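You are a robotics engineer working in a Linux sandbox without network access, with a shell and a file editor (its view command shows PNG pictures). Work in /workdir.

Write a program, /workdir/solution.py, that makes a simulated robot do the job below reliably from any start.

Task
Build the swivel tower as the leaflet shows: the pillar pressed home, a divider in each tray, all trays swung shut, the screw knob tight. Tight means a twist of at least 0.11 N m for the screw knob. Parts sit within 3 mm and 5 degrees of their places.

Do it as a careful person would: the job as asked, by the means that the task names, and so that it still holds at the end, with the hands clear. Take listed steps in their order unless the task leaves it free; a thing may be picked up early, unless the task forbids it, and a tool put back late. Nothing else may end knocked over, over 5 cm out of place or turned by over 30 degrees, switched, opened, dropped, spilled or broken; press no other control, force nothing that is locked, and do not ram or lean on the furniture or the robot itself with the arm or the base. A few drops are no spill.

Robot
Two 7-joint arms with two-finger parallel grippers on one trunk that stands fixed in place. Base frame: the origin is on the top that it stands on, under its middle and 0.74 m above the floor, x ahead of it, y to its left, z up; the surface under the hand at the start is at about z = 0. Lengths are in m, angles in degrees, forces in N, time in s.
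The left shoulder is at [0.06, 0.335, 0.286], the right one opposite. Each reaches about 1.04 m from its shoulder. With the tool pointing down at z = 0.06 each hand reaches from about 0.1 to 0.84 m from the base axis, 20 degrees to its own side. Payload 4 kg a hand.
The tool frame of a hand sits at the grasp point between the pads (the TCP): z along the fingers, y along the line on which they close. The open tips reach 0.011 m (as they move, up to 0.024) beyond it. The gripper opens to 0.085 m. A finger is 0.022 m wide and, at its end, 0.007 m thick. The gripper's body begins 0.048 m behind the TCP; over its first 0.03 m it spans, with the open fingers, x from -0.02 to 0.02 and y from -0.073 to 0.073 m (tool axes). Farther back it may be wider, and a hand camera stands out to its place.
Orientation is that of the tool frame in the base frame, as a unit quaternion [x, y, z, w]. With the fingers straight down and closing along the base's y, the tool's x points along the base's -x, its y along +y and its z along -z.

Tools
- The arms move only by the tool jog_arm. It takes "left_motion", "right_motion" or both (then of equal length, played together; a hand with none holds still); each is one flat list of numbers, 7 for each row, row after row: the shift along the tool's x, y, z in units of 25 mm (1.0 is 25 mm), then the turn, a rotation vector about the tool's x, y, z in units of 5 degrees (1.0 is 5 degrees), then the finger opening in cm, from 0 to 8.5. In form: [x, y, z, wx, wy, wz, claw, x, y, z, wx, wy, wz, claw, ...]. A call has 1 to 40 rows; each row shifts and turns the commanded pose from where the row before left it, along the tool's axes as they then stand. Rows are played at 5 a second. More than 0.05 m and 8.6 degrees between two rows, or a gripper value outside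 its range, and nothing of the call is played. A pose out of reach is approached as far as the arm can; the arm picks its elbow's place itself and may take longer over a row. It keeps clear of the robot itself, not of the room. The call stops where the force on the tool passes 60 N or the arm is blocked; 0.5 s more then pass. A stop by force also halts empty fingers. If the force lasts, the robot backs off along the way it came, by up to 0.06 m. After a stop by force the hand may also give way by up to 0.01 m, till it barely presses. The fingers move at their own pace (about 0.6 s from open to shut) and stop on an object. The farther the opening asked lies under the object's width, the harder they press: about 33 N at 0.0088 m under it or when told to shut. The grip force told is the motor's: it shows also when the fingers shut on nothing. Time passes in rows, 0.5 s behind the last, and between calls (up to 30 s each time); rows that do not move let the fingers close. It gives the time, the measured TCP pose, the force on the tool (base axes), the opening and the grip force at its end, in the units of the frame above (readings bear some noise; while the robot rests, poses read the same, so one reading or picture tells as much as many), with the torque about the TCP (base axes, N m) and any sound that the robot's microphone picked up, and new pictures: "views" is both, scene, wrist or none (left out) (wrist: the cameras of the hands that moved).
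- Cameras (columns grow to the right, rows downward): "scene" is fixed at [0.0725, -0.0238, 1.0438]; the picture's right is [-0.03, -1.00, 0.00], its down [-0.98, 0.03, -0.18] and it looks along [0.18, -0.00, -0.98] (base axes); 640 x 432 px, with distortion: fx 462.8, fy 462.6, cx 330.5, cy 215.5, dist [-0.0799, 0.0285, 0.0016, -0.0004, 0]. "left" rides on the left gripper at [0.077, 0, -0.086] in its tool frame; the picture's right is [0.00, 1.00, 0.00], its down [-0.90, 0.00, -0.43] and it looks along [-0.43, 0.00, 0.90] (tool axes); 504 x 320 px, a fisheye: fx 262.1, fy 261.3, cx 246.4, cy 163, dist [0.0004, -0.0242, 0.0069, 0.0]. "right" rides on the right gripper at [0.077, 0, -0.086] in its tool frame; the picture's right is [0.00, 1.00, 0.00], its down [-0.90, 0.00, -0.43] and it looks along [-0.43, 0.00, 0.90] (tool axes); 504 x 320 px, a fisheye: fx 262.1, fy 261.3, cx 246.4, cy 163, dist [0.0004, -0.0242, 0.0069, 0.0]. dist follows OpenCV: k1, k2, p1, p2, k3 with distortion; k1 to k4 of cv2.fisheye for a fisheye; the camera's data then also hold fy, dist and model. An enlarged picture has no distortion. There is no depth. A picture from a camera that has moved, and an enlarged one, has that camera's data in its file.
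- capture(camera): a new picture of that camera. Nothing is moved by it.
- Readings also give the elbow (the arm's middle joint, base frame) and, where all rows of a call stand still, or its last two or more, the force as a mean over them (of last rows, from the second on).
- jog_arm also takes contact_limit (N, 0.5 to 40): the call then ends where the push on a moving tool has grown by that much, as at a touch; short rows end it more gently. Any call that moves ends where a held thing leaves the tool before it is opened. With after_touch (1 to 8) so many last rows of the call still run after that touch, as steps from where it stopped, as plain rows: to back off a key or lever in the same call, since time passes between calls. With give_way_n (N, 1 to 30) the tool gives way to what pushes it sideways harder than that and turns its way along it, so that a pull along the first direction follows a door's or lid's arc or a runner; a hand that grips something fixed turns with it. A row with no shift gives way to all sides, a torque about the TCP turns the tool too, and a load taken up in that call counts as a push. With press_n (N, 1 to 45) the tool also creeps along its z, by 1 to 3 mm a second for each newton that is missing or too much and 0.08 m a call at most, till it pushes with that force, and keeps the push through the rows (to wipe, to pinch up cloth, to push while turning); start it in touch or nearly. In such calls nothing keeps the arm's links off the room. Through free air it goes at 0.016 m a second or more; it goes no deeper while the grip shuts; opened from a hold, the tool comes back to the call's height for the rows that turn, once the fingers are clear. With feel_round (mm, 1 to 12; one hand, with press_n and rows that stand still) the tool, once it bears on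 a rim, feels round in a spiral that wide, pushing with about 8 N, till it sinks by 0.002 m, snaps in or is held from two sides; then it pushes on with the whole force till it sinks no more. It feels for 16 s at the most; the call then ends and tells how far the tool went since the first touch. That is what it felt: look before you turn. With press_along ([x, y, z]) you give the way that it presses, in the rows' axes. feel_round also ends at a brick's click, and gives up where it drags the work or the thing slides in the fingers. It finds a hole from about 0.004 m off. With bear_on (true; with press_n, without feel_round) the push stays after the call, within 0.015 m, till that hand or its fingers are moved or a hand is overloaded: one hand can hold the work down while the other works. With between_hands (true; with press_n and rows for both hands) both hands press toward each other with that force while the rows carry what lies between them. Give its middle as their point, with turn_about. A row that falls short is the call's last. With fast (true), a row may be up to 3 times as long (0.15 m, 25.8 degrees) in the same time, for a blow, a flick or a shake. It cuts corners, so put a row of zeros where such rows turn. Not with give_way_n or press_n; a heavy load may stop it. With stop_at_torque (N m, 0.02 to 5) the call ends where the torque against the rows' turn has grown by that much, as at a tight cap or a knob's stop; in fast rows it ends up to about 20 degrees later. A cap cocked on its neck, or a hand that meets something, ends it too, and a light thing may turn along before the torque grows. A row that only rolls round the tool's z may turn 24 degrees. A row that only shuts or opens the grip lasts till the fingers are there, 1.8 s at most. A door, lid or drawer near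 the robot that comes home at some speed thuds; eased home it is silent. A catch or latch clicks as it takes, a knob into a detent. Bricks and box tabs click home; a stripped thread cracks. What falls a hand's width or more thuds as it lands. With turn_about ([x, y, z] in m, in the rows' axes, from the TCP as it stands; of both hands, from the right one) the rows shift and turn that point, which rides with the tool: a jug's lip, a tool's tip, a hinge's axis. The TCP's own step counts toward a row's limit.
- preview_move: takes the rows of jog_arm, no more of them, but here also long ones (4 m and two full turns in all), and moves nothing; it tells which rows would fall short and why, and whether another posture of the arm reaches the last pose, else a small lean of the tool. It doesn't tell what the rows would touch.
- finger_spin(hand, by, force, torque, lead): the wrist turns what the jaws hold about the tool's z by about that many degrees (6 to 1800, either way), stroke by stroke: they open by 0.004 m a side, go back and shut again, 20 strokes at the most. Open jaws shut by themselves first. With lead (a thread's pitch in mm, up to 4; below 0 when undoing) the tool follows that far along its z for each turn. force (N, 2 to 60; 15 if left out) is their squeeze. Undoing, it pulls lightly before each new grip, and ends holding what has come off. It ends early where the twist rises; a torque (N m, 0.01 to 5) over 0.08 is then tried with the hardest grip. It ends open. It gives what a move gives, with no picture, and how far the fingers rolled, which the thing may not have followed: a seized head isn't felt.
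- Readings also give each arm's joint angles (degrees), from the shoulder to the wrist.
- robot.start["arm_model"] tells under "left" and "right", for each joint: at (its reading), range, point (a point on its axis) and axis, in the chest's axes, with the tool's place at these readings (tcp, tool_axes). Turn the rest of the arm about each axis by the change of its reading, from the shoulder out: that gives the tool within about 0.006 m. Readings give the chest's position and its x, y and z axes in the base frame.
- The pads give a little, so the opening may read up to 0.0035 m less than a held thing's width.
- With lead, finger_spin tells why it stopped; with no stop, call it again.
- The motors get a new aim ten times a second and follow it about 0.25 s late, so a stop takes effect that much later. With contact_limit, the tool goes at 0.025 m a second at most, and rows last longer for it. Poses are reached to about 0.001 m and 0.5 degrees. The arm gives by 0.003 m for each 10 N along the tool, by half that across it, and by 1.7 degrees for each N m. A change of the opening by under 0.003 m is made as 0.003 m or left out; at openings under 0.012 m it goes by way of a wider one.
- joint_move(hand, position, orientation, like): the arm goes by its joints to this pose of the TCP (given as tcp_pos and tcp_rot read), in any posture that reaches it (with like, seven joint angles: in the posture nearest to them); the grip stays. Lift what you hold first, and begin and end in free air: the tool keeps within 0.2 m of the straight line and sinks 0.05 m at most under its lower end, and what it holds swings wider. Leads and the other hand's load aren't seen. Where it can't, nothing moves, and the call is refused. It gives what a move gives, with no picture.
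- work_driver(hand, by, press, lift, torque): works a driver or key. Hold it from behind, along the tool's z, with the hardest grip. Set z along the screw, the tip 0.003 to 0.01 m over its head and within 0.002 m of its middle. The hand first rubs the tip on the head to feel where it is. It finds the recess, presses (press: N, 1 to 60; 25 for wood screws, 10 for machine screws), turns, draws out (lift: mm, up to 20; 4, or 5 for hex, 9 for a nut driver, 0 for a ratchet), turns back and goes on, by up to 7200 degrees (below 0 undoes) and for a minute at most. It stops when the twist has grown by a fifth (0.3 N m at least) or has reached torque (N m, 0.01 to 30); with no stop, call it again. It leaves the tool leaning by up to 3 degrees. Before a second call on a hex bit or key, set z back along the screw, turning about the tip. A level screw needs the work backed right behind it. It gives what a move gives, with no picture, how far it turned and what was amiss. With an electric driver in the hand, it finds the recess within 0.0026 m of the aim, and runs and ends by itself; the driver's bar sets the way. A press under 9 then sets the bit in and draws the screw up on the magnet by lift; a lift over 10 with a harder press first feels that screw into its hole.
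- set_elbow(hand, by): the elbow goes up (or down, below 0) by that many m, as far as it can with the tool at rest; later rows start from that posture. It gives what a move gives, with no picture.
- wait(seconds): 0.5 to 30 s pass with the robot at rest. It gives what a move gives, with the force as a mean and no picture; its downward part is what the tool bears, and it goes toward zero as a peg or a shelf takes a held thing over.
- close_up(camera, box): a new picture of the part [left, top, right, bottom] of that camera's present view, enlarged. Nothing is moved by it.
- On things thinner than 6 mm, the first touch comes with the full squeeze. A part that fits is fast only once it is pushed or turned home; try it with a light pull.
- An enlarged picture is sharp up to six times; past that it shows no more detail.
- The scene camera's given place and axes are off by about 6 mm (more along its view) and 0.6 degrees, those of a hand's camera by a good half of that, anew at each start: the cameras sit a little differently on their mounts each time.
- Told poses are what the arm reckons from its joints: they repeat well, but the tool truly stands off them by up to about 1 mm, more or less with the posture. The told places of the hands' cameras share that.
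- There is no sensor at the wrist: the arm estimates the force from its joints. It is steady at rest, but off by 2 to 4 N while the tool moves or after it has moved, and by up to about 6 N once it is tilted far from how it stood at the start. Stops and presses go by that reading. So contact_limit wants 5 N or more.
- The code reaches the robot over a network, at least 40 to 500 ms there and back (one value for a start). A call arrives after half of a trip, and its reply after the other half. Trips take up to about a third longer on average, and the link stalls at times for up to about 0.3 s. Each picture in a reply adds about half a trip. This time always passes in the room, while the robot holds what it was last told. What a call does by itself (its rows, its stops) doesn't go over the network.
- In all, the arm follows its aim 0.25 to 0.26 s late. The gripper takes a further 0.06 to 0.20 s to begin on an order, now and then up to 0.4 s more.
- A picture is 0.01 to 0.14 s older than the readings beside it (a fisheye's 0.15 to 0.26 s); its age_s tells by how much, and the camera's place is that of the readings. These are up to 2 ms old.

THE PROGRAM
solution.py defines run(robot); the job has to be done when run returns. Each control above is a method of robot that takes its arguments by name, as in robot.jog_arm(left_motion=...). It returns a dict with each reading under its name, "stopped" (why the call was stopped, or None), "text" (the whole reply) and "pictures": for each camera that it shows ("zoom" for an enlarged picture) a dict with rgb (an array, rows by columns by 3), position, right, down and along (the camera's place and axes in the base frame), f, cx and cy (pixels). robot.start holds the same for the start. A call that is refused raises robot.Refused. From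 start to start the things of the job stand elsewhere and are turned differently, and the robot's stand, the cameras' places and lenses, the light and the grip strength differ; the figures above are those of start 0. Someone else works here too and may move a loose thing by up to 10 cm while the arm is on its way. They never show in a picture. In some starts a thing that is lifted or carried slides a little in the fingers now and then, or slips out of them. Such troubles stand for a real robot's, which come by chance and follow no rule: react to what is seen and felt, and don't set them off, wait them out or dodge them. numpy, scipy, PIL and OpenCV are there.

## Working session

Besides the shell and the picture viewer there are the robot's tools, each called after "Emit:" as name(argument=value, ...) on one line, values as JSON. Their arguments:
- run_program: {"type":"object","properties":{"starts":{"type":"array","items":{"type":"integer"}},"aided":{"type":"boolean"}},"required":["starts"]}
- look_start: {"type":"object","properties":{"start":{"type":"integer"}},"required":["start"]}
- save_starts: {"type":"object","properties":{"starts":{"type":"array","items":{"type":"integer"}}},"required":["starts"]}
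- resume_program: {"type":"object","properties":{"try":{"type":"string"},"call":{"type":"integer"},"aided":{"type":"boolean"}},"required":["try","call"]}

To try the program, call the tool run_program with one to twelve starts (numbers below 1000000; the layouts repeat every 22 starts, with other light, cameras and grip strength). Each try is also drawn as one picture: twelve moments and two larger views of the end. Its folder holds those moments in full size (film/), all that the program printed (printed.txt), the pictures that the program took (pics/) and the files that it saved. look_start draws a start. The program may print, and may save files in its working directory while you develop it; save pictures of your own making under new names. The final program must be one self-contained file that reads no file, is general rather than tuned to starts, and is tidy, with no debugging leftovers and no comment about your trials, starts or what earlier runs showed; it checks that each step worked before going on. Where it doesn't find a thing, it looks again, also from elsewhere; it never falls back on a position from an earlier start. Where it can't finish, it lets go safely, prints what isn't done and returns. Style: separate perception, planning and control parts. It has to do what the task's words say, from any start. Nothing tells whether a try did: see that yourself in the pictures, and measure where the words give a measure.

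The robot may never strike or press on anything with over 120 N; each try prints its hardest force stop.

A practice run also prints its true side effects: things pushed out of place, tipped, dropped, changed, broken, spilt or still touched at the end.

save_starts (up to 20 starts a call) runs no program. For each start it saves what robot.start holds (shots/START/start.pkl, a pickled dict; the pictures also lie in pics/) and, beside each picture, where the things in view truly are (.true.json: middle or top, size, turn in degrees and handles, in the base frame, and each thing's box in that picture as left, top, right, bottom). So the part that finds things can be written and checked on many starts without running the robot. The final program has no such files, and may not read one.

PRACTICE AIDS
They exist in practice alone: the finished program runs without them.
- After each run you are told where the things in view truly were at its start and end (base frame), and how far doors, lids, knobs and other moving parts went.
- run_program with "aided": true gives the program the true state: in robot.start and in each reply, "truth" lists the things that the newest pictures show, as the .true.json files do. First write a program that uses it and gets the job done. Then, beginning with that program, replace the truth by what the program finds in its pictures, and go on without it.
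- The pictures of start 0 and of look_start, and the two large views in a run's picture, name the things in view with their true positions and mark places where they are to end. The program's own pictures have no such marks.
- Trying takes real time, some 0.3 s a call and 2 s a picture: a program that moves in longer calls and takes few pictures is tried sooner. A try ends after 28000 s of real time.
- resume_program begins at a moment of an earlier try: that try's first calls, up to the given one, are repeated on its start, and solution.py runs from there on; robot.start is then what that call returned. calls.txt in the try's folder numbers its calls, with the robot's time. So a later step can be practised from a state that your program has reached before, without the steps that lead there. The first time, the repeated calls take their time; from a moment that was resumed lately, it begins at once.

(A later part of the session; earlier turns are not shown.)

```bash
cd /workdir; cat src/30_perception*
```

```text
# ======================================================================================
# Perception
# ======================================================================================

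@dataclass(eq=False)
class Body:
    """A shape at a pose; fits move it along and about the axes of `pivot`, a pose within it."""
    shape: Shape
    pose: np.ndarray
    pivot: np.ndarray = field(default_factory=shift)

    @property
    def frame(self):
        return self.pose @ self.pivot

    def step(self, change):
        self.pose = self.frame @ nudge(change) @ inv(self.pivot)

    def solids(self):
        return [solid.moved(self.pose) for solid in self.shape.solids]

    def skin(self):
        return place(self.pose, self.shape.skin())


def assembly(shown, hidden=()):
    """One shape made of several bodies; the hidden ones add no outlines."""
    return Shape([], [solid for body in (*shown, *hidden) for solid in body.solids()],
                 [Piece(body.shape, body.pose) for body in shown])


class Mount:
    """How a camera truly sits against its told place, and how well that is known."""

    def __init__(self, place_doubt, angle_doubt):
        self.error = np.eye(4)
        self.weight = np.diag(np.repeat([place_doubt, np.radians(angle_doubt)], 3) ** -2.0)

    def pin(self, point, off):
        """Notes that a known point, given in the camera's frame, is seen `off` from its place."""
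        self.error = self.error @ shift(*-off)
        lever = np.c_[np.eye(3), np.cross(np.eye(3), point).T]
        self.weight = self.weight + lever.T @ lever / (0.15 * MM) ** 2


def told_pose(picture):
    """The pose of the camera that took a picture: x to the right, y down, z along the view."""
    pose = shift(*picture["position"])
    pose[:3, :3] = Rotation.from_matrix(
        np.array([picture[axis] for axis in ("right", "down", "along")]).T).as_matrix()
    return pose


class Camera:
    """The lens of a picture at a told pose; `cover` holds the solids of the hand that carries it."""

    def __init__(self, picture, told, mount, cover):
        self.picture, self.told, self.mount, self.cover = picture, told, mount, cover
        self.size = np.array(picture["rgb"].shape[1::-1])

    @property
    def pose(self):
        return self.told @ self.mount.error

    def project(self, points):
        """The pixels of points, and whether they lie in the picture."""
        picture, pose = self.picture, self.pose
        p = (points - pose[:3, 3]) @ pose[:3, :3]
        flat = p[..., :2] / np.maximum(p[..., 2:], 1e-3)
        square = (flat ** 2).sum(-1, keepdims=True) + 1e-12
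        if picture.get("model") == "fisheye":
            angle = np.arctan(np.sqrt(square))
            bend = np.polyval([*picture["dist"][::-1], 1], angle ** 2)
            flat = flat * angle * bend / np.sqrt(square)
        elif picture.get("dist") is not None:
            k1, k2, p1, p2, k3 = picture["dist"]
            flat = (flat * (np.polyval([k3, k2, k1, 1], square) + 2 * flat @ [[p2], [p1]])
                    + square * [p2, p1])
        focal = [picture["f"], picture.get("fy", picture["f"])]
        pixels = flat * focal + [picture["cx"], picture["cy"]]
        inside = (pixels > 2).all(-1) & (pixels < self.size - 3).all(-1) & (square[..., 0] < 3.2)
        return pixels, inside

    def visible(self, points, solids=()):
        seen, eye = self.project(points)[1], self.pose[:3, 3]
        for solid in [*self.cover, *solids]:
            seen &= ~solid.hides(eye, points)
        return seen


class View(Camera):
    """A camera with the picture that it took."""

    def __init__(self, picture, mount, cover=()):
        super().__init__(picture, told_pose(picture), mount, cover)
        rgb = cv2.GaussianBlur(picture["rgb"].astype(np.float32), (0, 0), 0.6)
        self.colours = np.dstack([rgb, rgb.min(2)])

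    def read(self, pixels):
        """Red, green, blue and whiteness at a two-dimensional array of pixels."""
        return cv2.remap(self.colours, pixels.astype(np.float32), None, cv2.INTER_LINEAR,
                         borderMode=cv2.BORDER_REPLICATE)

    def colour(self, points, solids=()):
        """The median colour of the points in sight, or None if most are hidden."""
        seen = self.visible(points, solids)
        if seen.mean() < 0.5:
            return None
        return np.median(self.read(self.project(points[seen])[0][None])[0, :, :3], axis=0)


class EdgeTrace:
    """The edges that a view shows across the visible samples of a body's outline."""
    STEP = 0.5

    def __init__(self, body, view, solids):
        self.view, self.body = view, body
        eye = place(inv(body.pose), view.pose[:3, 3])
        samples = body.shape.samples(eye)
        points = place(body.pose, samples[:, :3])
        seen = view.visible(points, [*solids, *body.solids()])
        along = samples[:, 3:6] @ body.pose[:3, :3].T
        pixels = view.project(points)[0]
        slope = np.stack([view.project(points + 1e-5 * axis)[0] - pixels
                          for axis in np.eye(3)], -1) / 1e-5
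        tangent = np.einsum("nij,nj->ni", slope, along)
        seen &= norm(tangent, axis=1) > 0.2 * norm(slope[:, 0], axis=1)
        self.total, self.count = len(samples), int(seen.sum())
        self.local, self.white = samples[seen, :3], samples[seen, 6]
        self.points, self.pixels, self.tangent = points[seen], pixels[seen], unit(tangent[seen])
        self.normal = self.tangent[:, ::-1] * [-1, 1]
        self.pull = np.einsum("ni,nij->nj", self.normal, slope[seen])

    def response(self, pose):
        """How far each edge moves, in pixels, per step of whatever has that pose."""
        pull = self.pull @ pose[:3, :3]
        return np.c_[pull, np.cross(place(inv(pose), self.points), pull)]

    def scan(self, reach):
        """Finds the edges within `reach` pixels: their offsets and strengths."""
        ticks = np.arange(-np.ceil(reach / self.STEP) - 3, np.ceil(reach / self.STEP) + 4)
        across = self.pixels[:, None] + (ticks * self.STEP)[:, None] * self.normal[:, None]
        left, middle, right = (self.view.read(across + side * self.tangent[:, None])
                               for side in (-1, 0, 1))
        colour = (left + middle + right) / 3
        rise = colour[:, 2:] - colour[:, :-2]
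        slant = norm((right - left)[:, 1:-1, :3], axis=2) / 2 / np.sqrt(3)
        size = np.where(self.white[:, None] == 0, norm(rise[..., :3], axis=2) / np.sqrt(3),
                        np.maximum(rise[..., 3] * -self.white[:, None], 0))
        before, peak, after = size[:, :-2], size[:, 1:-1], size[:, 2:]
        contrast = peak / (colour[:, 2:-2, :3].mean(2) + 25)
        strength = contrast ** 2 / (contrast ** 2 + 0.05 ** 2)
        strength *= peak ** 2 / (peak ** 2 + (2 * slant[:, 1:-1]) ** 2 + 1e-6)
        self.strength = np.where((peak > before) & (peak >= after), strength, 0)
        bend = np.minimum(before - 2 * peak + after, -1e-6)
        self.offset = (ticks[2:-2] + np.clip((before - after) / (2 * bend), -1, 1)) * self.STEP

    def nearest(self, blur):
        """For each sample, the offset and the weight of the likeliest edge."""
        weight = self.strength * np.exp(-0.5 * (self.offset / blur[:, None]) ** 2)
        best = np.arange(self.count), weight.argmax(1)
        return self.offset[best], weight[best]

    def blur(self, doubt):
        """A doubt in metres as pixels."""
        return np.hypot(norm(self.pull, axis=1) * doubt, 0.6)

    def votes(self, steps, doubt):
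        """The support of the edges for each of some small steps of the body."""
        moves = self.response(self.body.frame) @ steps.T
        self.scan(min(abs(moves).max(), 80) + 1)
        sigma = np.median(self.blur(doubt)) / self.STEP
        spread = cv2.GaussianBlur(self.strength.astype(np.float32), (2 * int(3 * sigma) + 1, 1),
                                  sigma) * sigma * np.sqrt(2 * np.pi)
        width = spread.shape[1]
        index = np.clip(np.rint(moves / self.STEP).astype(int) + width // 2, 0, width - 1)
        return np.take_along_axis(np.minimum(spread, 1), index, 1).sum(0)


def traces_of(body, views, solids):
    traces = (EdgeTrace(body, view, solids) for view in views)
    return [trace for trace in traces if trace.count >= 6]


def in_metres(six):
    """Three lengths in millimetres and three angles in degrees as metres and radians."""
    return np.array(six, float) * np.repeat([MM, np.pi / 180], 3)


def search(body, views, span, solids=(), ticks=15):
    """Moves a body to the best place on a grid of steps within `span` (mm and degrees)."""
    span = in_metres(span)
    axes = [np.linspace(-s, s, ticks) if s else [0] for s in span]
    steps = np.array(list(itertools.product(*axes)))
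    doubt = max(span[:3].max(), 0.04 * span[3:].max()) / (ticks - 1)
    traces = traces_of(body, views, solids)
    if traces:
        votes = sum(trace.votes(steps, doubt) for trace in traces)
        votes *= 1 - 0.03 * ((steps / np.maximum(span, 1e-9)) ** 2).sum(1)
        body.step(steps[votes.argmax()])


def refine(bodies, views, freedom, solids=(), mounts=(), doubts=(1.0, 0.6, 0.4, 0.25)):
    """Fits bodies to the edges next to their outlines, and with them the given mounts.

    `freedom` tells how far a body may be off along and about its axes (mm and degrees).
    """
    size = 6 * (len(bodies) + len(mounts))
    stiffness = np.diag(np.maximum(in_metres(freedom), 1e-7) ** -2.0)
    starts = [body.frame for body in bodies] + [mount.error for mount in mounts]
    priors = [stiffness] * len(bodies) + [mount.weight for mount in mounts]
    for doubt in doubts:
        matrix, vector = np.zeros((size, size)), np.zeros(size)
        now = [body.frame for body in bodies] + [mount.error for mount in mounts]
        for k, prior in enumerate(priors):
            matrix[6 * k:6 * k + 6, 6 * k:6 * k + 6] = prior
            vector[6 * k:6 * k + 6] = prior @ step_between(now[k], starts[k])
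        for k, body in enumerate(bodies):
            others = [s for other in bodies if other is not body for s in other.solids()]
            for trace in traces_of(body, views, [*solids, *others]):
                blur = trace.blur(doubt * MM)
                trace.scan(2.5 * blur.max())
                offset, weight = trace.nearest(blur)
                rows = np.zeros((trace.count, size))
                rows[:, 6 * k:6 * k + 6] = trace.response(body.frame)
                if trace.view.mount in mounts:
                    m = 6 * (len(bodies) + mounts.index(trace.view.mount))
                    rows[:, m:m + 6] = -trace.response(trace.view.pose)
                weight = weight / trace.blur(0.3 * MM) ** 2
                matrix += rows.T @ (rows * weight[:, None])
                vector += rows.T @ (offset * weight)
        step = np.linalg.solve(matrix, vector).reshape(-1, 6)
        for body, change in zip(bodies, step):
            body.step(change)
        for mount, change in zip(mounts, step[len(bodies):]):
            mount.error = mount.error @ nudge(change)


def support(body, view, solids=()):
    """The share of a body's visible outline that lies on edges, and the share that is visible."""
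    trace = EdgeTrace(body, view, solids)
    if trace.count < 6:
        return 0.0, 0.0
    blur = trace.blur(0.4 * MM)
    trace.scan(2 * blur.max())
    return trace.nearest(blur)[1].mean(), trace.count / trace.total


def agreement(body, views, solids=(), least_seen=0.4):
    """The mean support of the three best views that show enough of a body."""
    found = [support(body, view, solids) for view in views]
    shares = [share for share, seen in found if seen > least_seen]
    return np.mean(sorted(shares)[-3:]) if shares else 0.0


def hue_of(body, views, samples):
    """The hue and the saturation at some samples of a body, from all views that show them."""
    colours = [view.colour(place(body.pose, samples[:, :3])) for view in views]
    colours = [colour / (colour.max() + 10) for colour in colours if colour is not None]
    if not colours:
        return 0.0, 0.0
    hue, saturation, _ = colorsys.rgb_to_hsv(*np.median(colours, axis=0))
    return 360 * hue, saturation


def flute_contrast(divider, view, solids, steps):
    """For each small step of a divider, how plainly its flute shows and ends where it should."""
    x = np.arange(-44.5, 45)
    x = x[(abs(flute(x)) > 0.6) & (abs(abs(x) - 37) > 1.2)]
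    light, dark = (np.c_[x, side * flute(x), np.full(len(x), 20)] * MM for side in (1, -1))
    seen = view.visible(place(divider.pose, light), solids)
    x, shades = x[seen], []
    if (abs(x) < 37).sum() < 12:
        return np.zeros(len(steps))
    for points in (light, dark):
        points = place(inv(divider.pivot), points[seen])
        moved = points + steps[:, None, :3] + np.cross(steps[:, None, 3:], points)
        shades.append(view.read(view.project(place(divider.frame, moved))[0])[..., :3].mean(2))
    contrast = (shades[0] - shades[1]) / (shades[0] + shades[1] + 10)
    beyond = sum(np.maximum(contrast[:, side * x > 37].sum(1), 0) for side in (1, -1))
    return (contrast[:, abs(x) < 37].sum(1) - beyond) / (abs(x) < 37).sum()


class Plan:
    """The directions of the edges that some views show, laid out on a level plane."""
    CELL = 2 * MM

    def __init__(self, views, height, region, solids=()):
        self.corner, far = np.array(region, float)
        coarse = np.ceil((far - self.corner) / (4 * self.CELL)).astype(int)
        x, y = (self.corner[k] + (4 * np.arange(coarse[k]) + 1.5) * self.CELL for k in (0, 1))
        points = np.dstack([*np.meshgrid(x, y), np.full(coarse[::-1], height)])
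        total, self.field = 1e-3, 0
        for view in views:
            pixels = view.project(points)[0]
            detail = np.minimum(*(norm(np.gradient(pixels, axis=k), axis=2) for k in (0, 1))) / 4
            weight = view.visible(points, solids) * np.minimum(detail, 1.3) ** 3
            weight = cv2.resize(cv2.erode(weight, None), None, fx=4, fy=4)[..., None]
            colour = view.read(cv2.resize(pixels, None, fx=4, fy=4))[..., :3]
            colour = cv2.GaussianBlur(np.log(colour + 20), (0, 0), 0.6)
            dx, dy = (cv2.Sobel(colour, -1, *order, scale=0.125) for order in ((1, 0), (0, 1)))
            xx, yy, xy = (cv2.transform(product, np.ones((1, 3)) / 3)
                          for product in (dx * dx, dy * dy, dx * dy))
            self.field += weight * np.dstack([yy - xx, -2 * xy]) / (xx + yy + 0.03 ** 2)[..., None]
            total += weight
        self.field = (self.field / total).astype(np.float32)

    def template(self, outline, yaw):
        """The cells of a turned outline and the directions expected there."""
        cells = np.rint(place(turn_z(yaw), outline[:, :3])[:, :2] / self.CELL).astype(int)
        x, y = place(turn_z(yaw), outline[:, 3:6]).T[:2]
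        return cells, np.c_[x * x - y * y, 2 * x * y] / len(outline)

    def match(self, outline, yaw):
        """How well a turned outline fits at each cell."""
        cells, directions = self.template(outline, yaw)
        half = abs(cells).max()
        kernel = np.zeros((2 * half + 1, 2 * half + 1, 2), np.float32)
        np.add.at(kernel, (cells[:, 1] + half, cells[:, 0] + half), directions)
        return sum(cv2.filter2D(self.field[..., k], -1, kernel[..., k],
                                borderType=cv2.BORDER_CONSTANT) for k in (0, 1))

    def peaks(self, outline, yaws, count):
        """The poses at which an outline fits best, the best first."""
        scores = np.array([self.match(outline, yaw) for yaw in yaws])
        best = scores.max(0)
        rows, columns = np.nonzero((best == cv2.dilate(best, np.ones((15, 15)))) & (best > 0.15))
        order = np.argsort(-best[rows, columns])[:count]
        return [shift(*self.corner + np.array([c, r]) * self.CELL)
                @ turn_z(yaws[scores[:, r, c].argmax()])
                for r, c in zip(rows[order], columns[order])]

    def heading(self, outline, pose):
        """The pose, turned on the spot to where an outline fits best."""
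        centre = np.rint((pose[:2, 3] - self.corner) / self.CELL).astype(int)

        def score(yaw):
            cells, directions = self.template(outline, yaw)
            column, row = np.clip(cells + centre, 0, np.array(self.field.shape[1::-1]) - 1).T
            return (self.field[row, column] * directions).sum()

        return shift(*pose[:3, 3]) @ turn_z(max(range(0, 360, 3), key=score))


class Finder:
    """Finds the parts that stand on the table, within a region that some views show."""

    def __init__(self, views, region, solids=()):
        self.views, self.region, self.solids, self.plans = views, region, list(solids), {}

    def plan(self, height):
        if height not in self.plans:
            self.plans[height] = Plan(self.views, height * MM, self.region, self.solids)
        return self.plans[height]

    def settle(self, shape, pose, turning=4):
        """A body fitted on the table near a pose, and how well the views agree with it."""
        body = Body(shape, pose)
        views = sorted((view for view in self.views if view.visible(pose[None, :3, 3]).all()),
                       key=lambda view: norm(view.pose[:3, 3] - pose[:3, 3])
                       / view.picture["f"])[:4] or self.views
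        search(body, views, (3, 3, 0, 0, 0, turning), self.solids, ticks=7)
        refine([body], views, (3, 3, 0, 0, 0, turning), self.solids, doubts=(0.8, 0.5, 0.3))
        return agreement(body, views, self.solids, 0.25), body

    @staticmethod
    def best(found, least):
        score, body = max(found, key=lambda item: item[0], default=(0, None))
        return body if score >= least else None

    def rims(self):
        return [Body(RIM, pose) for pose in self.plan(24).peaks(TRAY_RIM, [0], 5)]

    def find(self, name):
        """A part by its name, or None."""
        if name in TRAY_HUES:
            return self.best([(score, body) for score, body, colour in self.trays
                              if colour == name], 0.33)
        return {"foot": self.foot, "rack": self.rack, "pillar": self.pillar, "lid": self.lid,
                "knob": self.knob}[name]()

    def trays(self):
        """What may be trays, each with its score and its name by its colour."""
        plan, found = self.plan(24), []
        for pose in plan.peaks(TRAY_RIM, [0], 9):
            score, body = self.settle(TRAY, plan.heading(TRAY_SLEEVE, pose))
            hue, saturation = hue_of(body, self.views, arc(18, 3))
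            name = min(TRAY_HUES, key=lambda name: abs(wrap(TRAY_HUES[name] - hue)))
            if saturation > 0.2:
                found.append((score, body, name))
        return found

    def lid(self):
        plan = self.plan(6)
        poses = [plan.heading(np.vstack(LID.edges[:-1]), pose)
                 for pose in plan.peaks(arc(42, 7), [0], 9)]
        found = [self.settle(LID, pose) for pose in poses]
        return self.best([(score, body) for score, body in found
                          if 15 < hue_of(body, self.views, arc(26, 7))[0] < 50], 0.55)

    def foot(self, shape=FOOT):
        square = rectangle(125, 125, 15, corner=14.5)
        centre = shift(*-np.array(FOOT_MIDDLE) * MM)
        return self.best([self.settle(shape, pose @ turn_z(quarter) @ centre)
                          for pose in self.plan(15).peaks(square, range(0, 90, 5), 3)
                          for quarter in range(0, 360, 90)], 0.5)

    def rack(self):
        return self.best([self.settle(RACK, pose)
                          for pose in self.plan(28).peaks(SLOT_LINES, range(0, 180, 6), 4)], 0.45)

    def pillar(self):
        """The pillar on its stand; the pose is that of the stand."""
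        shape = assembly([Body(STAND, shift()), Body(PILLAR, shift(z=STAND_TOP))])
        return self.best([self.settle(shape, pose, 8)
                          for pose in self.plan(6).peaks(STAND_OUTLINE, range(0, 90, 10), 8)], 0.35)

    def knob(self):
        found = []
        for pose in self.plan(15).peaks(arc(14, 15, spacing=2), [0], 10):
            score, body = self.settle(KNOB, pose, 0)
            hue, saturation = hue_of(body, self.views, arc(10, 19, spacing=2))
            if 0.1 < saturation < 0.7:
                found.append((score * np.exp(-(wrap(hue - 5) / 24) ** 4), body))
        return self.best(found, 0.3)


class Scene:
    """Where the things of the job are: loose ones on the table, built ones on the foot."""

    def __init__(self):
        self.foot = None      # the pose of the tower
        self.fixed = {}       # the stand and the rack
        self.loose = {}
        self.built = {}       # with poses in the tower's frame, in the order of building

    def tower(self, but=None, bare=False):
        """The foot with what is built on it, as one body; a bare one shows foot and pillar only."""
        parts = [body for name, body in self.built.items() if name != but]
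        layers = [body for body in parts if body.shape in (TRAY, LID) and not bare]
        shown = [Body(FOOT, shift()), *(body for body in parts if body.shape is PILLAR)]
        shown += layers[-1:]
        return Body(assembly(shown, [body for body in parts if body not in shown]), self.foot)

    def track(self, view, solids=(), turns=(0,)):
        """Finds the tower a little off its noted place, perhaps turned round its rod."""
        shape, solids = self.tower().shape, [*solids, *self.on_table()]
        guesses = [Body(shape, self.foot @ swung(angle)) for angle in turns]
        self.foot = levelled(max(guesses, key=lambda g: fit_on_table(g, [view], solids, 6, 5)).pose)

    def refit(self, views, solids, pivot):
        """Fits the tower closely at a point, then its top tray; gives the views' agreement."""
        base, solids = self.tower(bare=True), solids + self.on_table()
        base.pose, base.pivot = levelled(self.foot), shift(*pivot)
        refine([base], views, (2, 2, 1, 0.25, 0.25, 2), solids, doubts=(1, 0.6, 0.4, 0.25, 0.2))
        self.foot = levelled(base.frame, base.frame[2, 3]) @ inv(base.pivot)
        name = self.open_tray()
        if name:
            noted = self.built[name].pose
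            tray = Body(TRAY, self.foot @ swung(yaw_of(noted), noted[2, 3]), ROD)
            others = solids + self.tower(name).solids()
            search(tray, views, (0, 0, 0, 0, 0, 6), others, ticks=25)
            refine([tray], views[-1:], (0.7, 0.7, 0.5, 0, 0, 2), others)
            self.built[name].pose = levelled(inv(self.foot) @ tray.pose, noted[2, 3])
        return agreement(base, views, solids, 0.1)

    def seat(self, step):
        """Where a part belongs; a divider goes where its tray has swung to."""
        if step.kind.shape is DIVIDER:
            return self.foot @ self.built[self.open_tray()].pose @ shift(z=TRAY_FLOOR)
        return self.foot @ step.seat

    def on_table(self, but=None):
        """The solids of all that is not in the tower."""
        bodies = [body for name, body in {**self.fixed, **self.loose}.items() if name != but]
        return [solid for body in bodies for solid in body.solids()]

    def solids(self, but=None, but_built=None):
        tower = [] if self.foot is None else self.tower(but_built).solids()
        return self.on_table(but) + tower

    def open_tray(self):
        """The name of the top tray, unless there is none or the lid is on it."""
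        layers = [name for name, body in self.built.items() if body.shape in (TRAY, LID)]
        return layers[-1] if layers and layers[-1] in TRAY_HUES else None

    def set_rack(self, rack, names):
        """Notes the rack, with its y toward the stand, and the named dividers in its slots."""
        toward = place(inv(rack.pose), self.fixed["stand"].pose[:3, 3])
        rack.pose = rack.pose @ turn_z(0 if toward[1] > 0 else 180)
        self.fixed["rack"] = rack
        for slot, name in enumerate(names):
            self.loose[name] = Body(DIVIDER, rack.pose @ shift(0, (2 - slot) * SLOT_PITCH, SLOT_FLOOR))

    def bench(self):
        """The frame of the work place: at the stand, and turned like the rack."""
        return shift(*self.fixed["stand"].pose[:3, 3]) @ turn_z(yaw_of(self.fixed["rack"].pose))


def calibrate_on_pads(pictures, eye, mount, gap):
    """Pins a hand camera's mount by where its pictures show the pads; `eye` is its told pose."""
    views = [View(picture, mount) for picture in pictures]
    for view in views:
        view.told = eye
    pads = Body(pad_outline(gap), shift())
    search(pads, views, (9, 9, 9, 0, 0, 0), ticks=19)
    refine([pads], views, (3, 3, 3, 0.3, 0.3, 0.3))
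    if agreement(pads, views) > 0.5:
        mount.pin(inv(eye)[:3, 3], pads.pose[:3, 3] @ eye[:3, :3])


def fit_on_table(body, views, solids, span=6, turning=4):
    """Fits a body that stands level within `span` mm of its pose; gives the views' agreement."""
    search(body, views, (span, span, 0, 0, 0, turning), solids, ticks=13)
    refine([body], views, (3, 3, 0.5, 0.2, 0.2, turning), solids)
    return agreement(body, views, solids, 0.12)


def fit_turnable(body, views, solids):
    """Fits a tray or the lid, whose round middle matches at any turn."""
    fit_on_table(body, views, solids, 7, 0)
    ears = Shape(body.shape.edges[1:], body.shape.solids)
    turned = [Body(ears, body.pose @ turn_z(angle)) for angle in (0, -12, 12, -24, 24)]
    best = max(turned, key=lambda guess: fit_on_table(guess, views, solids, 0, 7))
    body.pose = body.pose @ turn_z(yaw_of(inv(body.pose) @ best.pose))
    refine([body], views, (3, 3, 0.5, 0.2, 0.2, 4), solids)
    return min(agreement(body, views, solids, 0.12),
               agreement(Body(ears, body.pose), views, solids, 0.12) + 0.1)


def fit_in_tower(body, views, solids):
    """Fits a part that may sit a little high, askew or turned on the tower."""
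    turning, tipping = 8 * (body.shape in (TRAY, LID)), 2 * (body.shape is not KNOB)
    search(body, views, (3, 3, 3, 0, 0, turning), solids, ticks=7)
    refine([body], views, (2, 2, 1.5, tipping, tipping, turning), solids,
           doubts=(1.5, 1, 0.7, 0.4, 0.25))
    return agreement(body, views, solids, 0.1)


def fit_divider(body, view, solids, span):
    """Fits a divider within `span` (mm and degrees) of its pose; tells whether it is there."""
    start, coarse = body.frame, np.array([1, 0.6, 1, 1, 2, 0.8])
    likely = in_metres((3, 6, 1.5, 1, 1.5, 3))
    for span, ticks in ((span, coarse), (np.minimum(span, coarse), coarse / 4)):
        axes = [np.linspace(-s, s, 2 * int(np.ceil(s / tick)) + 1) for s, tick in zip(span, ticks)]
        steps = in_metres(list(itertools.product(*axes)))
        contrast = flute_contrast(body, view, solids, steps)
        far = np.log1p(((steps + step_between(start, body.frame)) / likely) ** 2).sum(1)
        best = np.argmax((contrast + 0.01) * (1 - 0.05 * far))
        body.step(steps[best])
    return contrast[best] > 0.15


def fit_in_hand(body, view):
    """Fits a part whose pivot lies between the pads, where it may have slid and swung."""
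    if body.shape is DIVIDER:
        return fit_divider(body, view, [], (6, 2.4, 4, 0, 10, 0))
    if body.shape is KNOB:
        search(body, [view], (4, 2.4, 0, 0, 0, 0), ticks=17)
        freedom = (2, 0.8, 0.2, 0, 0, 0)
    else:
        search(body, [view], (0, 2.4, 0, 0, 0, 3), ticks=13)
        search(body, [view], (5, 0, 3, 0, 6, 0), ticks=17)
        freedom = (2, 0.8, 1.5, 1, 2.5, 2)
    refine([body], [view], freedom, doubts=(1.0, 0.7, 0.5, 0.3, 0.2))
    return agreement(body, [view], [], 0.08) > 0.4
```

```bash
cd /workdir; cat src/40_planning*
```

```text
# ======================================================================================
# Planning
# ======================================================================================

@dataclass(eq=False)
class Kind:
    """A kind of part: its shape and the ways to hold it."""
    shape: Shape
    width: float             # the opening that holds it
    opening: float           # the opening that goes round it
    grips: list              # (tool pose in the part's frame, cost)
    turns: tuple = (0,)      # turns about its z that leave it the same
    stands: bool = True      # whether it can be set down on the table
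    spins: bool = False      # whether the tool must lie along its axis to fit it
    leeway: float = 2.5 * MM  # how far from its seat it may be seen to sit


@dataclass
class Step:
    """A step of the leaflet: a part, its seat in the tower, and the height where it enters."""
    name: str
    kind: Kind
    seat: np.ndarray
    entry: float

    @property
    def lift(self):
        """How far above its seat the part is clear of the tower."""
        return self.entry - self.seat[2, 3] + 7 * MM


def grip(point, yaw, lean, depth, width):
    """A tool pose whose pads close on `point` (mm), the tips `depth` mm beyond it."""
    return (shift(*np.array(point) * MM) @ turn_z(yaw) @ turn_y(lean)
            @ shift(z=finger_reach(width) - depth * MM) @ DOWN)


def round_grips(height, depth, width, leans):
    """Grips from all sides on something round that stands on the part's axis."""
    return [(grip((0, 0, height), yaw, lean, depth, width), abs(lean) / 25)
            for yaw in range(0, 360, 15) for lean in leans]


def wall_grips():
    """Grips on a tray's wall, between its sleeve, ribs and handle."""
    return [(turn_z(angle - 90) @ grip((0, 39.4, 17), yaw, lean, 7, 4.5 * MM), abs(lean) / 25)
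            for angle in (-62, -45, -30, 32, 50, 130, 148, 210, 225, 242)
            for yaw in (0, 180) for lean in (0, 12, -12, 24, -24, 35, -35)]


def divider_grips():
    """Grips on a divider's top edge; those that lean keep the knuckles off the rod."""
    ways = ((0, 11.5, 0), (16, 11.5, 6), (13, 11.8, 12), (10, 12.7, 17), (6, 14, 24), (0, 15, 30))
    return [(grip((side * offset, 0, height), yaw, side * yaw_sign * lean, 0, 3 * MM),
             lean / 40 + offset / 40)
            for offset, height, lean in ways for side in (1, -1)
            for yaw, yaw_sign in ((0, 1), (180, -1))]


ANY_TURN = tuple(range(0, 360, 15))
PILLAR_KIND = Kind(PILLAR, 16 * MM, 40 * MM, round_grips(103, 12, 16 * MM, (0, 15, -15, 28, -28)),
                   ANY_TURN, stands=False, leeway=8 * MM)
TRAY_KIND = Kind(TRAY, 4.5 * MM, 18 * MM, wall_grips(), leeway=5 * MM)
DIVIDER_KIND = Kind(DIVIDER, 3 * MM, 14 * MM, divider_grips(), (0, 180), stands=False)
LID_KIND = Kind(LID, 17 * MM, 36 * MM, round_grips(18, 8, 17 * MM, (0,))
                + round_grips(19, 4, 17 * MM, (18, -18, 32, -32)))
KNOB_KIND = Kind(KNOB, 28 * MM, 44 * MM, round_grips(15, 7, 28 * MM, (0,))
                 + round_grips(15, 5, 28 * MM, (18, -18, 33, -33, 45, -45)), ANY_TURN, spins=True,
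                 leeway=9 * MM)


def leaflet():
    """The steps of the leaflet, in their order."""
    steps = [Step("pillar", PILLAR_KIND, PEG @ shift(z=FOOT_TOP), PEG_TOP)]
    for level, tray in enumerate(TRAY_HUES):
        base = FOOT_TOP + level * TRAY_HEIGHT
        steps += [Step(tray, TRAY_KIND, shift(z=base), STUD_TOP),
                  Step(f"divider of the {tray}", DIVIDER_KIND, shift(z=base + TRAY_FLOOR),
                       base + TRAY_HEIGHT)]
    return steps + [Step("lid", LID_KIND, shift(z=LID_SEAT), STUD_TOP),
                    Step("knob", KNOB_KIND, ROD @ shift(z=THREAD_START), STUD_TOP)]


class Chain:
    """The kinematics of one arm."""
    WRIST = 0.3095
    LEAST_ROOM = np.radians([5, 4, 5, 3, 5, 3, 6])    # what each joint keeps from its ends

    def __init__(self, model, chest):
        self.zero, self.limits = np.radians(model["at"]), np.radians(model["range"])
        self.points = place(chest, model["point"])
        self.axes = unit(np.array(model["axis"]) @ chest[:3, :3].T)
        tool = shift(*model["tcp"])
        tool[:3, :3] = Rotation.from_matrix(np.array(model["tool_axes"]).T).as_matrix()
        self.tool = chest @ tool
        self.base, self.shoulder = shift(*self.points[0, :2]), self.points[1]
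        self.upper = norm(self.points[3] - self.points[1])
        self.fore = norm(self.points[5] - self.points[3])

    def forward(self, joints):
        """The tool's pose, the Jacobian and the elbow's place."""
        rotation, offset, points, axes = np.eye(3), np.zeros(3), [], []
        for point, axis, angle in zip(self.points, self.axes, joints - self.zero):
            points.append(rotation @ point + offset)
            axes.append(rotation @ axis)
            rotation = rotation @ cv2.Rodrigues(axis * angle)[0]
            offset = points[-1] - rotation @ point
        pose = shift(*offset)
        pose[:3, :3] = rotation
        pose = pose @ self.tool
        return pose, np.c_[np.cross(axes, pose[:3, 3] - points), axes].T, points[3]

    def solve(self, joints, pose, free=1.0, rounds=6):
        """The nearest joints that reach a pose, moving only the free ones, and the elbow's place."""
        for _ in range(rounds):
            now, jacobian, elbow = self.forward(joints)
            jacobian = jacobian * free
            turned = cv2.Rodrigues(pose[:3, :3] @ now[:3, :3].T)[0].ravel()
            error = np.r_[pose[:3, 3] - now[:3, 3], turned]
            step = jacobian.T @ np.linalg.solve(jacobian @ jacobian.T + 1e-5 * np.eye(6), error)
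            joints = joints + step / max(1, 2 * abs(step).max())
            if norm(error) < 0.01:
                return joints, elbow
        return None, None

    def follow(self, joints, poses):
        """The joints along a path, moved as little as can be, as the arm does it.

        Returns the last joints and the elbow's places, or None if a joint nears its end.
        """
        least, elbows = np.minimum(self.LEAST_ROOM, self.room(joints) - 0.01), []
        for pose in poses:
            joints, elbow = self.solve(joints, pose)
            if joints is None or (self.room(joints) < least).any():
                return None
            elbows.append(elbow)
        return joints, np.array(elbows)

    def natural(self, pose, swivel):
        """The joints that reach a pose with the elbow up and the third at `swivel`, or None."""
        joints = np.radians([0, 15, swivel, 90, 0, 75, 0])
        have, want = (complex(*(self.wrist(tool) - self.shoulder)[:2])
                      for tool in (self.forward(joints)[0], pose))
        joints[0] = np.angle(want / have) * np.sign(self.axes[0, 2])
        tool, jacobian, _ = self.forward(joints)
        joints[6] = np.radians(yaw_of(inv(tool) @ pose)) * np.sign(jacobian[3:, 6] @ tool[:3, 2])
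        joints = self.solve(joints, pose, np.arange(7) != 2, 20)[0]
        if joints is None:
            return None
        joints = np.radians(wrap(np.degrees(joints)))
        return joints if (self.room(joints) > self.LEAST_ROOM).all() else None

    def room(self, joints):
        return np.minimum(joints - self.limits[:, 0], self.limits[:, 1] - joints)

    def wrist(self, pose):
        return pose[:3, 3] - self.WRIST * pose[:3, 2]

    def roll(self, pose):
        """About the angle of the last joint for a pose: 180 with the camera toward the base."""
        out = self.wrist(pose) - self.shoulder
        side = unit(np.cross([0, 0, 1], out))
        return np.degrees(np.arctan2(side @ -pose[:3, 0], -side @ pose[:3, 1]))

    def upright(self, point, roll):
        """The pose that points straight down at a point with the given roll."""
        pose = shift(*point) @ DOWN
        return pose @ turn_z(roll - self.roll(pose))

    def is_easy(self, joints):
        """Whether the elbow is still near its highest place and the shoulder is not wound up."""
        pose, _, elbow = self.forward(joints)
        out = unit(self.wrist(pose) - self.shoulder)
        aside = unit(np.cross([0, 0, 1], out)) @ (elbow - self.shoulder)
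        return abs(aside) < 0.17 and abs(joints[2]) < np.radians(80)

    def strain(self, pose):
        """How awkward a pose is with the elbow up: 0 is easy, inf is out of reach."""
        out = self.wrist(pose) - self.shoulder
        length = norm(out)
        if not 0.252 < length < self.upper + self.fore - 0.018:
            return np.inf
        along = (length ** 2 + self.upper ** 2 - self.fore ** 2) / (2 * length)
        up = unit(np.cross(out, np.cross([0, 0, 1], out)))
        forearm = out * (1 - along / length) - up * np.sqrt(self.upper ** 2 - along ** 2)
        bend = np.degrees(np.arccos(np.clip(unit(forearm) @ pose[:3, 2], -1, 1)))
        over = np.maximum([(0.29 - length) / 0.04, (length - 0.66) / 0.05, (bend - 98) / 12,
                           (32 - bend) / 14, (abs(self.roll(pose)) - 140) / 25], 0)
        return np.inf if bend > 113 else float((over ** 2).sum())

    def balls(self, poses, elbows):
        """Balls (x, y, z, radius) that hold the arm and its hand at each pose of a path."""
        poses, share = np.array(poses), np.linspace(0.2, 1, 5)[:, None, None]
        wrists = poses[:, :3, 3] - self.WRIST * poses[:, :3, 2]
        links = np.vstack([self.shoulder + share * (elbows - self.shoulder),
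                           elbows + share * (wrists - elbows)]).reshape(-1, 3)
        hand = np.vstack([place(pose, HAND_BALLS[:, :3]) for pose in poses])
        return np.vstack([np.c_[links, np.full(len(links), 0.05)],
                          np.c_[hand, np.tile(HAND_BALLS[:, 3], len(poses))]])


HAND_BALLS = np.array([(0, 0, -250, 50), (0, 0, -195, 48), (0, 0, -135, 45), (55, 22, -158, 35),
                       (55, -22, -158, 35), (80, 0, -105, 27), (-38, 0, -105, 28), (0, 0, -80, 35),
                       (0, 48, -68, 28), (0, -48, -68, 28), (0, 0, -30, 32), (0, 0, 5, 22)]) * MM


def ball_gap(first, second):
    return (cdist(first[:, :3], second[:, :3]) - first[:, 3:] - second[:, 3]).min()


def glide(start, end, step=0.048, angle=8.3, extra_roll=0, pivot=None):
    """Poses from one pose to another: in a straight line, or in an arc round `pivot`."""
    axis = np.cross(start[:3, 2], end[:3, 2])
    swing = unit(axis) * np.arctan2(norm(axis), start[:3, 2] @ end[:3, 2])
    roll = yaw_of(inv(turn(swing) @ start) @ end) + extra_roll
    a, b = start[:3, 3], end[:3, 3]
    length = norm(b - a)
    if pivot is not None:
        first, last = complex(*a[:2] - pivot), complex(*b[:2] - pivot)
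        length = np.hypot(abs(np.log(last / first)) * max(abs(first), abs(last)), b[2] - a[2])
    count = int(np.ceil(max(1, length / step, np.hypot(roll, np.degrees(norm(swing))) / angle)))
    poses = []
    for t in np.arange(1, count + 1) / count:
        pose = turn(swing * t) @ start @ turn_z(roll * t)
        pose[:3, 3] = a + (b - a) * t
        if pivot is not None:
            spot = first * (last / first) ** t
            pose[:2, 3] = pivot + [spot.real, spot.imag]
        poses.append(pose)
    return poses


def raised(pose, height):
    """The pose, lifted to at least that height."""
    return shift(z=max(height - pose[2, 3], 0)) @ pose


def climb(start, end):
    """The poses straight up or down from one pose to another; none if they are the same."""
    return glide(start, end) if abs(end[2, 3] - start[2, 3]) > 1e-6 else []


@dataclass
class Route:
    """A way for an arm, the joints at its end and the room that it sweeps.

    A leg is a list of poses for the tool, or one pose with the joints to swing to.
    """
    legs: list
    joints: np.ndarray
    balls: np.ndarray

    def __add__(self, later):
        return Route(self.legs + later.legs, later.joints, np.vstack([self.balls, later.balls]))


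@dataclass
class Site:
    """Where a part is taken or put, what stands round it, and from how far above it is reached."""
    pose: np.ndarray
    things: list
    above: float
    crowding: dict = field(default_factory=dict)


@dataclass
class Transfer:
    """A way to carry a part: which arm holds it how, and the pose that it is put to."""
    side: str
    grip: np.ndarray
    target: np.ndarray
    cost: float
    balls: np.ndarray = None


def robot_solids(chains):
    """The fixed parts of the robot: the arms' bases and the camera pole."""
    solids = [cylinder(55, (0, 80)), box((-110, 75), (-30, 30), (0, 125)),
              cylinder(20, (0, 1000)).moved(shift(0.02) @ turn_y(-13))]
    for chain in chains.values():
        solids += [cylinder(50, (0, 200)).moved(chain.base),
                   cylinder(72, (200, 350)).moved(chain.base)]
    return solids


def bench_solids(bench):
    """What surrounds the work place, in the frame of the pillar's stand with the rack at -y.

    The leaflets lean behind stand and rack, a neighbour's things lie beyond the rack, and
    walls close the bench at the back and at its other end.
    """
    slope = shift(0.058) @ turn_y(36)
    solids = [box((0, 150), span, (0, 335)).moved(slope) for span in ((-178, 258), (-790, -350))]
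    solids += [box((-230, 60), (-700, -290), (0, 80)), cylinder(24, (0, 46), (-80, 345)),
               box((-250, 250), (430, 800), (0, 40)), box((290, 400), (-1500, 1500), (0, 2000)),
               box((-1000, 400), (800, 900), (0, 2000))]
    return [solid.moved(bench) for solid in solids]


class Planner:
    """Chooses arms, grips and routes that keep clear of everything known."""
    HOVER, HEADROOM = 0.06, 0.21

    def __init__(self, chains):
        self.chains, self.robot, self.bench = chains, robot_solids(chains), []
        self.skins = {}
        self.neighbour = {side: cylinder(60, (200, 720)).moved(chains[other].base)
                          for side, other in itertools.permutations(chains)}

    def skin(self, gap):
        """Points on the fingers and on the rest of the hand."""
        if gap not in self.skins:
            self.skins[gap] = [np.vstack([solid.surface(spacing) for solid in solids(gap)])
                               for solids, spacing in ((finger_solids, 7 * MM),
                                                       (hand_solids, 12 * MM))]
        return self.skins[gap]

    def crowding(self, pose, gap, things):
        """How near the hand comes to things at a pose: 0 is free, inf is too near."""
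        fingers, hand = (place(pose, points) for points in self.skin(gap))
        balls = place(pose, HAND_BALLS[:, :3])

        def near(solids):
            return [s for s in solids if (s.distance(balls) - HAND_BALLS[:, 3]).min() < 0.045]

        things, fixed = near(things), near(self.robot + self.bench)
        spare = min(clearance(fingers, things) * 4 - 6 * MM, clearance(hand, things) - 4 * MM,
                    clearance(np.vstack([fingers, hand]), fixed) - 8 * MM, hand[:, 2].min() - 0.015)
        return np.inf if spare < 0 else 1.5 * max(1 - spare / 0.012, 0) ** 2

    def sweep(self, side, poses, elbows):
        """The balls that an arm sweeps, or None if it would meet the bench or the other arm."""
        balls = self.chains[side].balls(poses, np.array(elbows))
        links = balls[:-len(HAND_BALLS) * len(poses)]
        hit = any((solid.distance(links[:, :3]) < links[:, 3]).any() for solid in self.bench)
        hit |= (self.neighbour[side].distance(balls[:, :3]) < balls[:, 3] + 0.005).any()
        return None if hit else balls

    def trace(self, side, joints, poses):
        """The route along given poses, or None if the arm cannot follow them."""
        if not poses:
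            return Route([], joints, np.empty((0, 4)))
        followed = self.chains[side].follow(joints, poses)
        balls = self.sweep(side, poses, followed[1]) if followed else None
        return None if balls is None else Route([(poses, None)], followed[0], balls)

    def route(self, side, joints, start, end, things, load=(), dip=0.0, fussy=False):
        """A route up, across and down, from whose end the tool can sink by `dip` and rise again.

        `load` holds points of a carried part in the tool frame.  A fussy route must leave the
        arm in a good posture.
        """
        body = np.vstack([HAND_BALLS, *(np.r_[point, 0] for point in load)])
        fixed = self.bench + self.robot

        def gaps(poses, solids):
            centres = np.stack([place(pose, body[:, :3]) for pose in poses])
            return np.array([(solid.distance(centres) - body[:, 3]).min() for solid in solids])

        allowed = gaps([start, end], fixed) - 4 * MM

        def clear(poses, margin):
            least = np.r_[np.minimum(allowed, margin), [margin] * len(things)]
            return (gaps(poses, fixed + things) > least).all()

        low = shift(z=-dip) @ end
        onward = climb(end, low) + climb(low, raised(end, self.HEADROOM if dip else 0))
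        glides, spare = itertools.tee(self.glides(side, joints, start, end, clear))
        easy = (route for route in glides if self.chains[side].is_easy(route.joints))
        swings = self.swings(side, joints, start, end, clear)
        routes = itertools.chain(easy, swings, () if fussy else spare)
        return next((route for route in routes if self.trace(side, route.joints, onward)), None)

    def glides(self, side, joints, start, end, clear):
        """The lowest clear routes in rows: a straight one, and one round the shoulder."""
        chain = self.chains[side]
        roll = 360 * round((chain.roll(end) - chain.roll(start) - yaw_of(inv(start) @ end)) / 360)
        for pivot in (None, chain.shoulder[:2]):
            for height in np.arange(min(start[2, 3], end[2, 3]), 0.45, 0.02):
                up, over = raised(start, height), raised(end, height)
                if clear([up, *glide(up, over, 0.02, 12, roll, pivot)], 0.015):
                    poses = (climb(start, up) + glide(up, over, extra_roll=roll, pivot=pivot)
                             + climb(over, end))
                    route = self.trace(side, joints, poses)
                    if route:
                        yield route
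                    break

    def swings(self, side, joints, start, end, clear):
        """Clear routes that cross over by the joints, into the posture with the elbow up."""
        chain = self.chains[side]
        heights = np.arange(min(start[2, 3], end[2, 3]), 0.45, 0.03)
        for swivel in (0, 35, -35):
            for height in heights[heights > 0.11]:
                up, over = raised(start, height), raised(end, height)
                goal = chain.natural(over, swivel)
                first = goal is not None and self.trace(side, joints, climb(start, up))
                last = first and self.trace(side, goal, climb(over, end))
                if not last:
                    continue
                poses, _, elbows = zip(*map(chain.forward, np.linspace(first.joints, goal, 24)))
                balls = self.sweep(side, poses, elbows)
                if balls is not None and balls[:, 2].min() > 0.08 and clear(poses, 0.035):
                    yield first + Route([(over, goal)], goal, balls) + last
                    break

    def parking(self, side, joints, start, things, wanted, taken):
        """A route that leaves the room that is `wanted` and keeps out of the room that is `taken`."""
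        chain, outward = self.chains[side], 1 if side == "left" else -1
        roll = np.clip(chain.roll(start), -120, 120)
        for margin, out, angle in itertools.product((0.12, 0.06, 0.02, 0), (0.38, 0.5),
                                                    range(-20, 121, 20)):
            point = place(chain.base @ turn_z(outward * angle), (out, 0, 0.32))
            end = chain.upright(point, roll)
            if ball_gap(np.c_[place(end, HAND_BALLS[:, :3]), HAND_BALLS[:, 3]], wanted) < margin:
                continue
            route = self.route(side, joints, start, end, things)
            if (route and ball_gap(chain.balls([end], chain.forward(route.joints)[2][None]), wanted)
                    > margin and ball_gap(route.balls, taken) > -0.01):
                return route
        return None

    def roll_range(self, side, joints, pose, gap, things):
        """The least and the greatest roll that the tool can take on the spot, and their room."""
        chain, ends, balls = self.chains[side], [], [np.empty((0, 4))]
        for way in (-1, 1):
            at, roll = joints, chain.roll(pose)
            while way * roll < 120:
                rolled = chain.upright(pose[:3, 3], roll + 8 * way)
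                route = self.crowding(rolled, gap, things) < np.inf and self.trace(side, at, [rolled])
                if not route:
                    break
                at, roll = route.joints, roll + 8 * way
                balls.append(route.balls)
            ends.append(roll)
        return *ends, np.vstack(balls)

    def choices(self, kind, source, target, arms, grips):
        """All transfers whose two ends are in reach and clear, the cheapest first."""
        choices = []
        for (side, (_, now)), (held, cost) in itertools.product(arms.items(), grips):
            chain, pick = self.chains[side], source.pose @ held
            cost += self.effort(side, source, pick, kind.opening)
            cost += abs(chain.roll(pick) - chain.roll(now)) / 600
            for angle in kind.turns if cost < np.inf else ():
                put = target.pose @ turn_z(angle) @ held
                total = cost + self.effort(side, target, put, kind.opening)
                if total < np.inf:
                    total += abs(chain.roll(put) - chain.roll(pick)) / 600
                    choices.append(Transfer(side, held, target.pose @ turn_z(angle), total))
        return sorted(choices, key=lambda choice: choice.cost)

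    def effort(self, side, site, pose, opening):
        """How hard it is for an arm to work at a pose: 0 is easy, inf is impossible."""
        chain = self.chains[side]
        strain, room = chain.strain(pose), self.neighbour[side].distance(chain.wrist(pose))
        if strain == np.inf or room < 0.06:
            return np.inf
        strain += max((0.16 - room) / 0.05, 0) ** 2
        key = tuple(np.rint(pose[:3].ravel() * 1000).astype(int))
        if key not in site.crowding:
            site.crowding[key] = self.crowding(pose, opening, site.things)
        return strain + site.crowding[key]

    def rehearse(self, kind, source, target, choice, arms):
        """Whether the arm can make a transfer from where it is; notes the room that it needs."""
        side, (joints, pose), balls = choice.side, arms[choice.side], []
        load = place(inv(choice.grip), kind.shape.skin())
        for site, part, carried in ((source, source.pose, ()), (target, choice.target, load)):
            low = part @ choice.grip
            high = shift(z=site.above) @ low
            over = self.route(side, joints, pose, high, source.things, carried, site.above, True)
            dip = over and self.trace(side, over.joints, climb(high, low) + climb(low, high))
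            if not dip:
                return False
            joints, pose = dip.joints, high
            balls += [over.balls, dip.balls]
        choice.balls = np.vstack(balls)
        return True

    def transfer(self, kind, source, target, arms, grips):
        """The cheapest transfer that an arm can follow, or None."""
        choices, tried = self.choices(kind, source, target, arms, grips), []
        for choice in choices:
            pick = source.pose @ choice.grip
            alike = sum(side == choice.side and norm(pose - pick) < 0.3 for side, pose in tried)
            if alike < 2 and len(tried) < 16:
                if self.rehearse(kind, source, target, choice, arms):
                    return choice
                tried.append((choice.side, pick))
        return None

    def relay(self, kind, source, target, arms, grips, bench):
        """A transfer to a free spot on the table from which another leads to the target."""
        spots = [bench @ shift(x, y) for x in np.arange(-0.36, -0.02, 0.03)
                 for y in np.arange(-0.2, 0.36, 0.03)]
        ring = arc(np.ptp(kind.shape.skin()[:, :2], axis=0).max() / 2 / MM + 10, 10, spacing=10)
        spots = [spot for spot in spots if clearance(place(spot, np.vstack([ring, ring / 2])[:, :3]),
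                                                     source.things + self.robot + self.bench) > 0.005]

        def ease(spot):
            return sum(min(chain.strain(chain.upright(place(spot, (0, 0, 0.03)), 0)), 3)
                       for chain in self.chains.values())

        ways, chosen = [], []
        for spot in sorted(spots, key=ease):
            if len(chosen) < 5 and all(apart(spot, other) > 0.07 for other in chosen):
                chosen.append(spot)
        for spot in chosen:
            for angle in (0, 90, 180, 270) if kind.turns == (0,) else (0,):
                stop = Site(spot @ turn_z(angle), source.things, self.HOVER)
                first = self.choices(kind, source, stop, arms, kind.grips)
                second = first and self.choices(kind, stop, target, arms, grips)
                if second:
                    ways.append((first[0].cost + second[0].cost, stop))
        for cost, stop in sorted(ways, key=lambda way: way[0]):
            choice = self.transfer(kind, source, stop, arms, kind.grips)
            if choice:
                return cost, choice
        return np.inf, None
```

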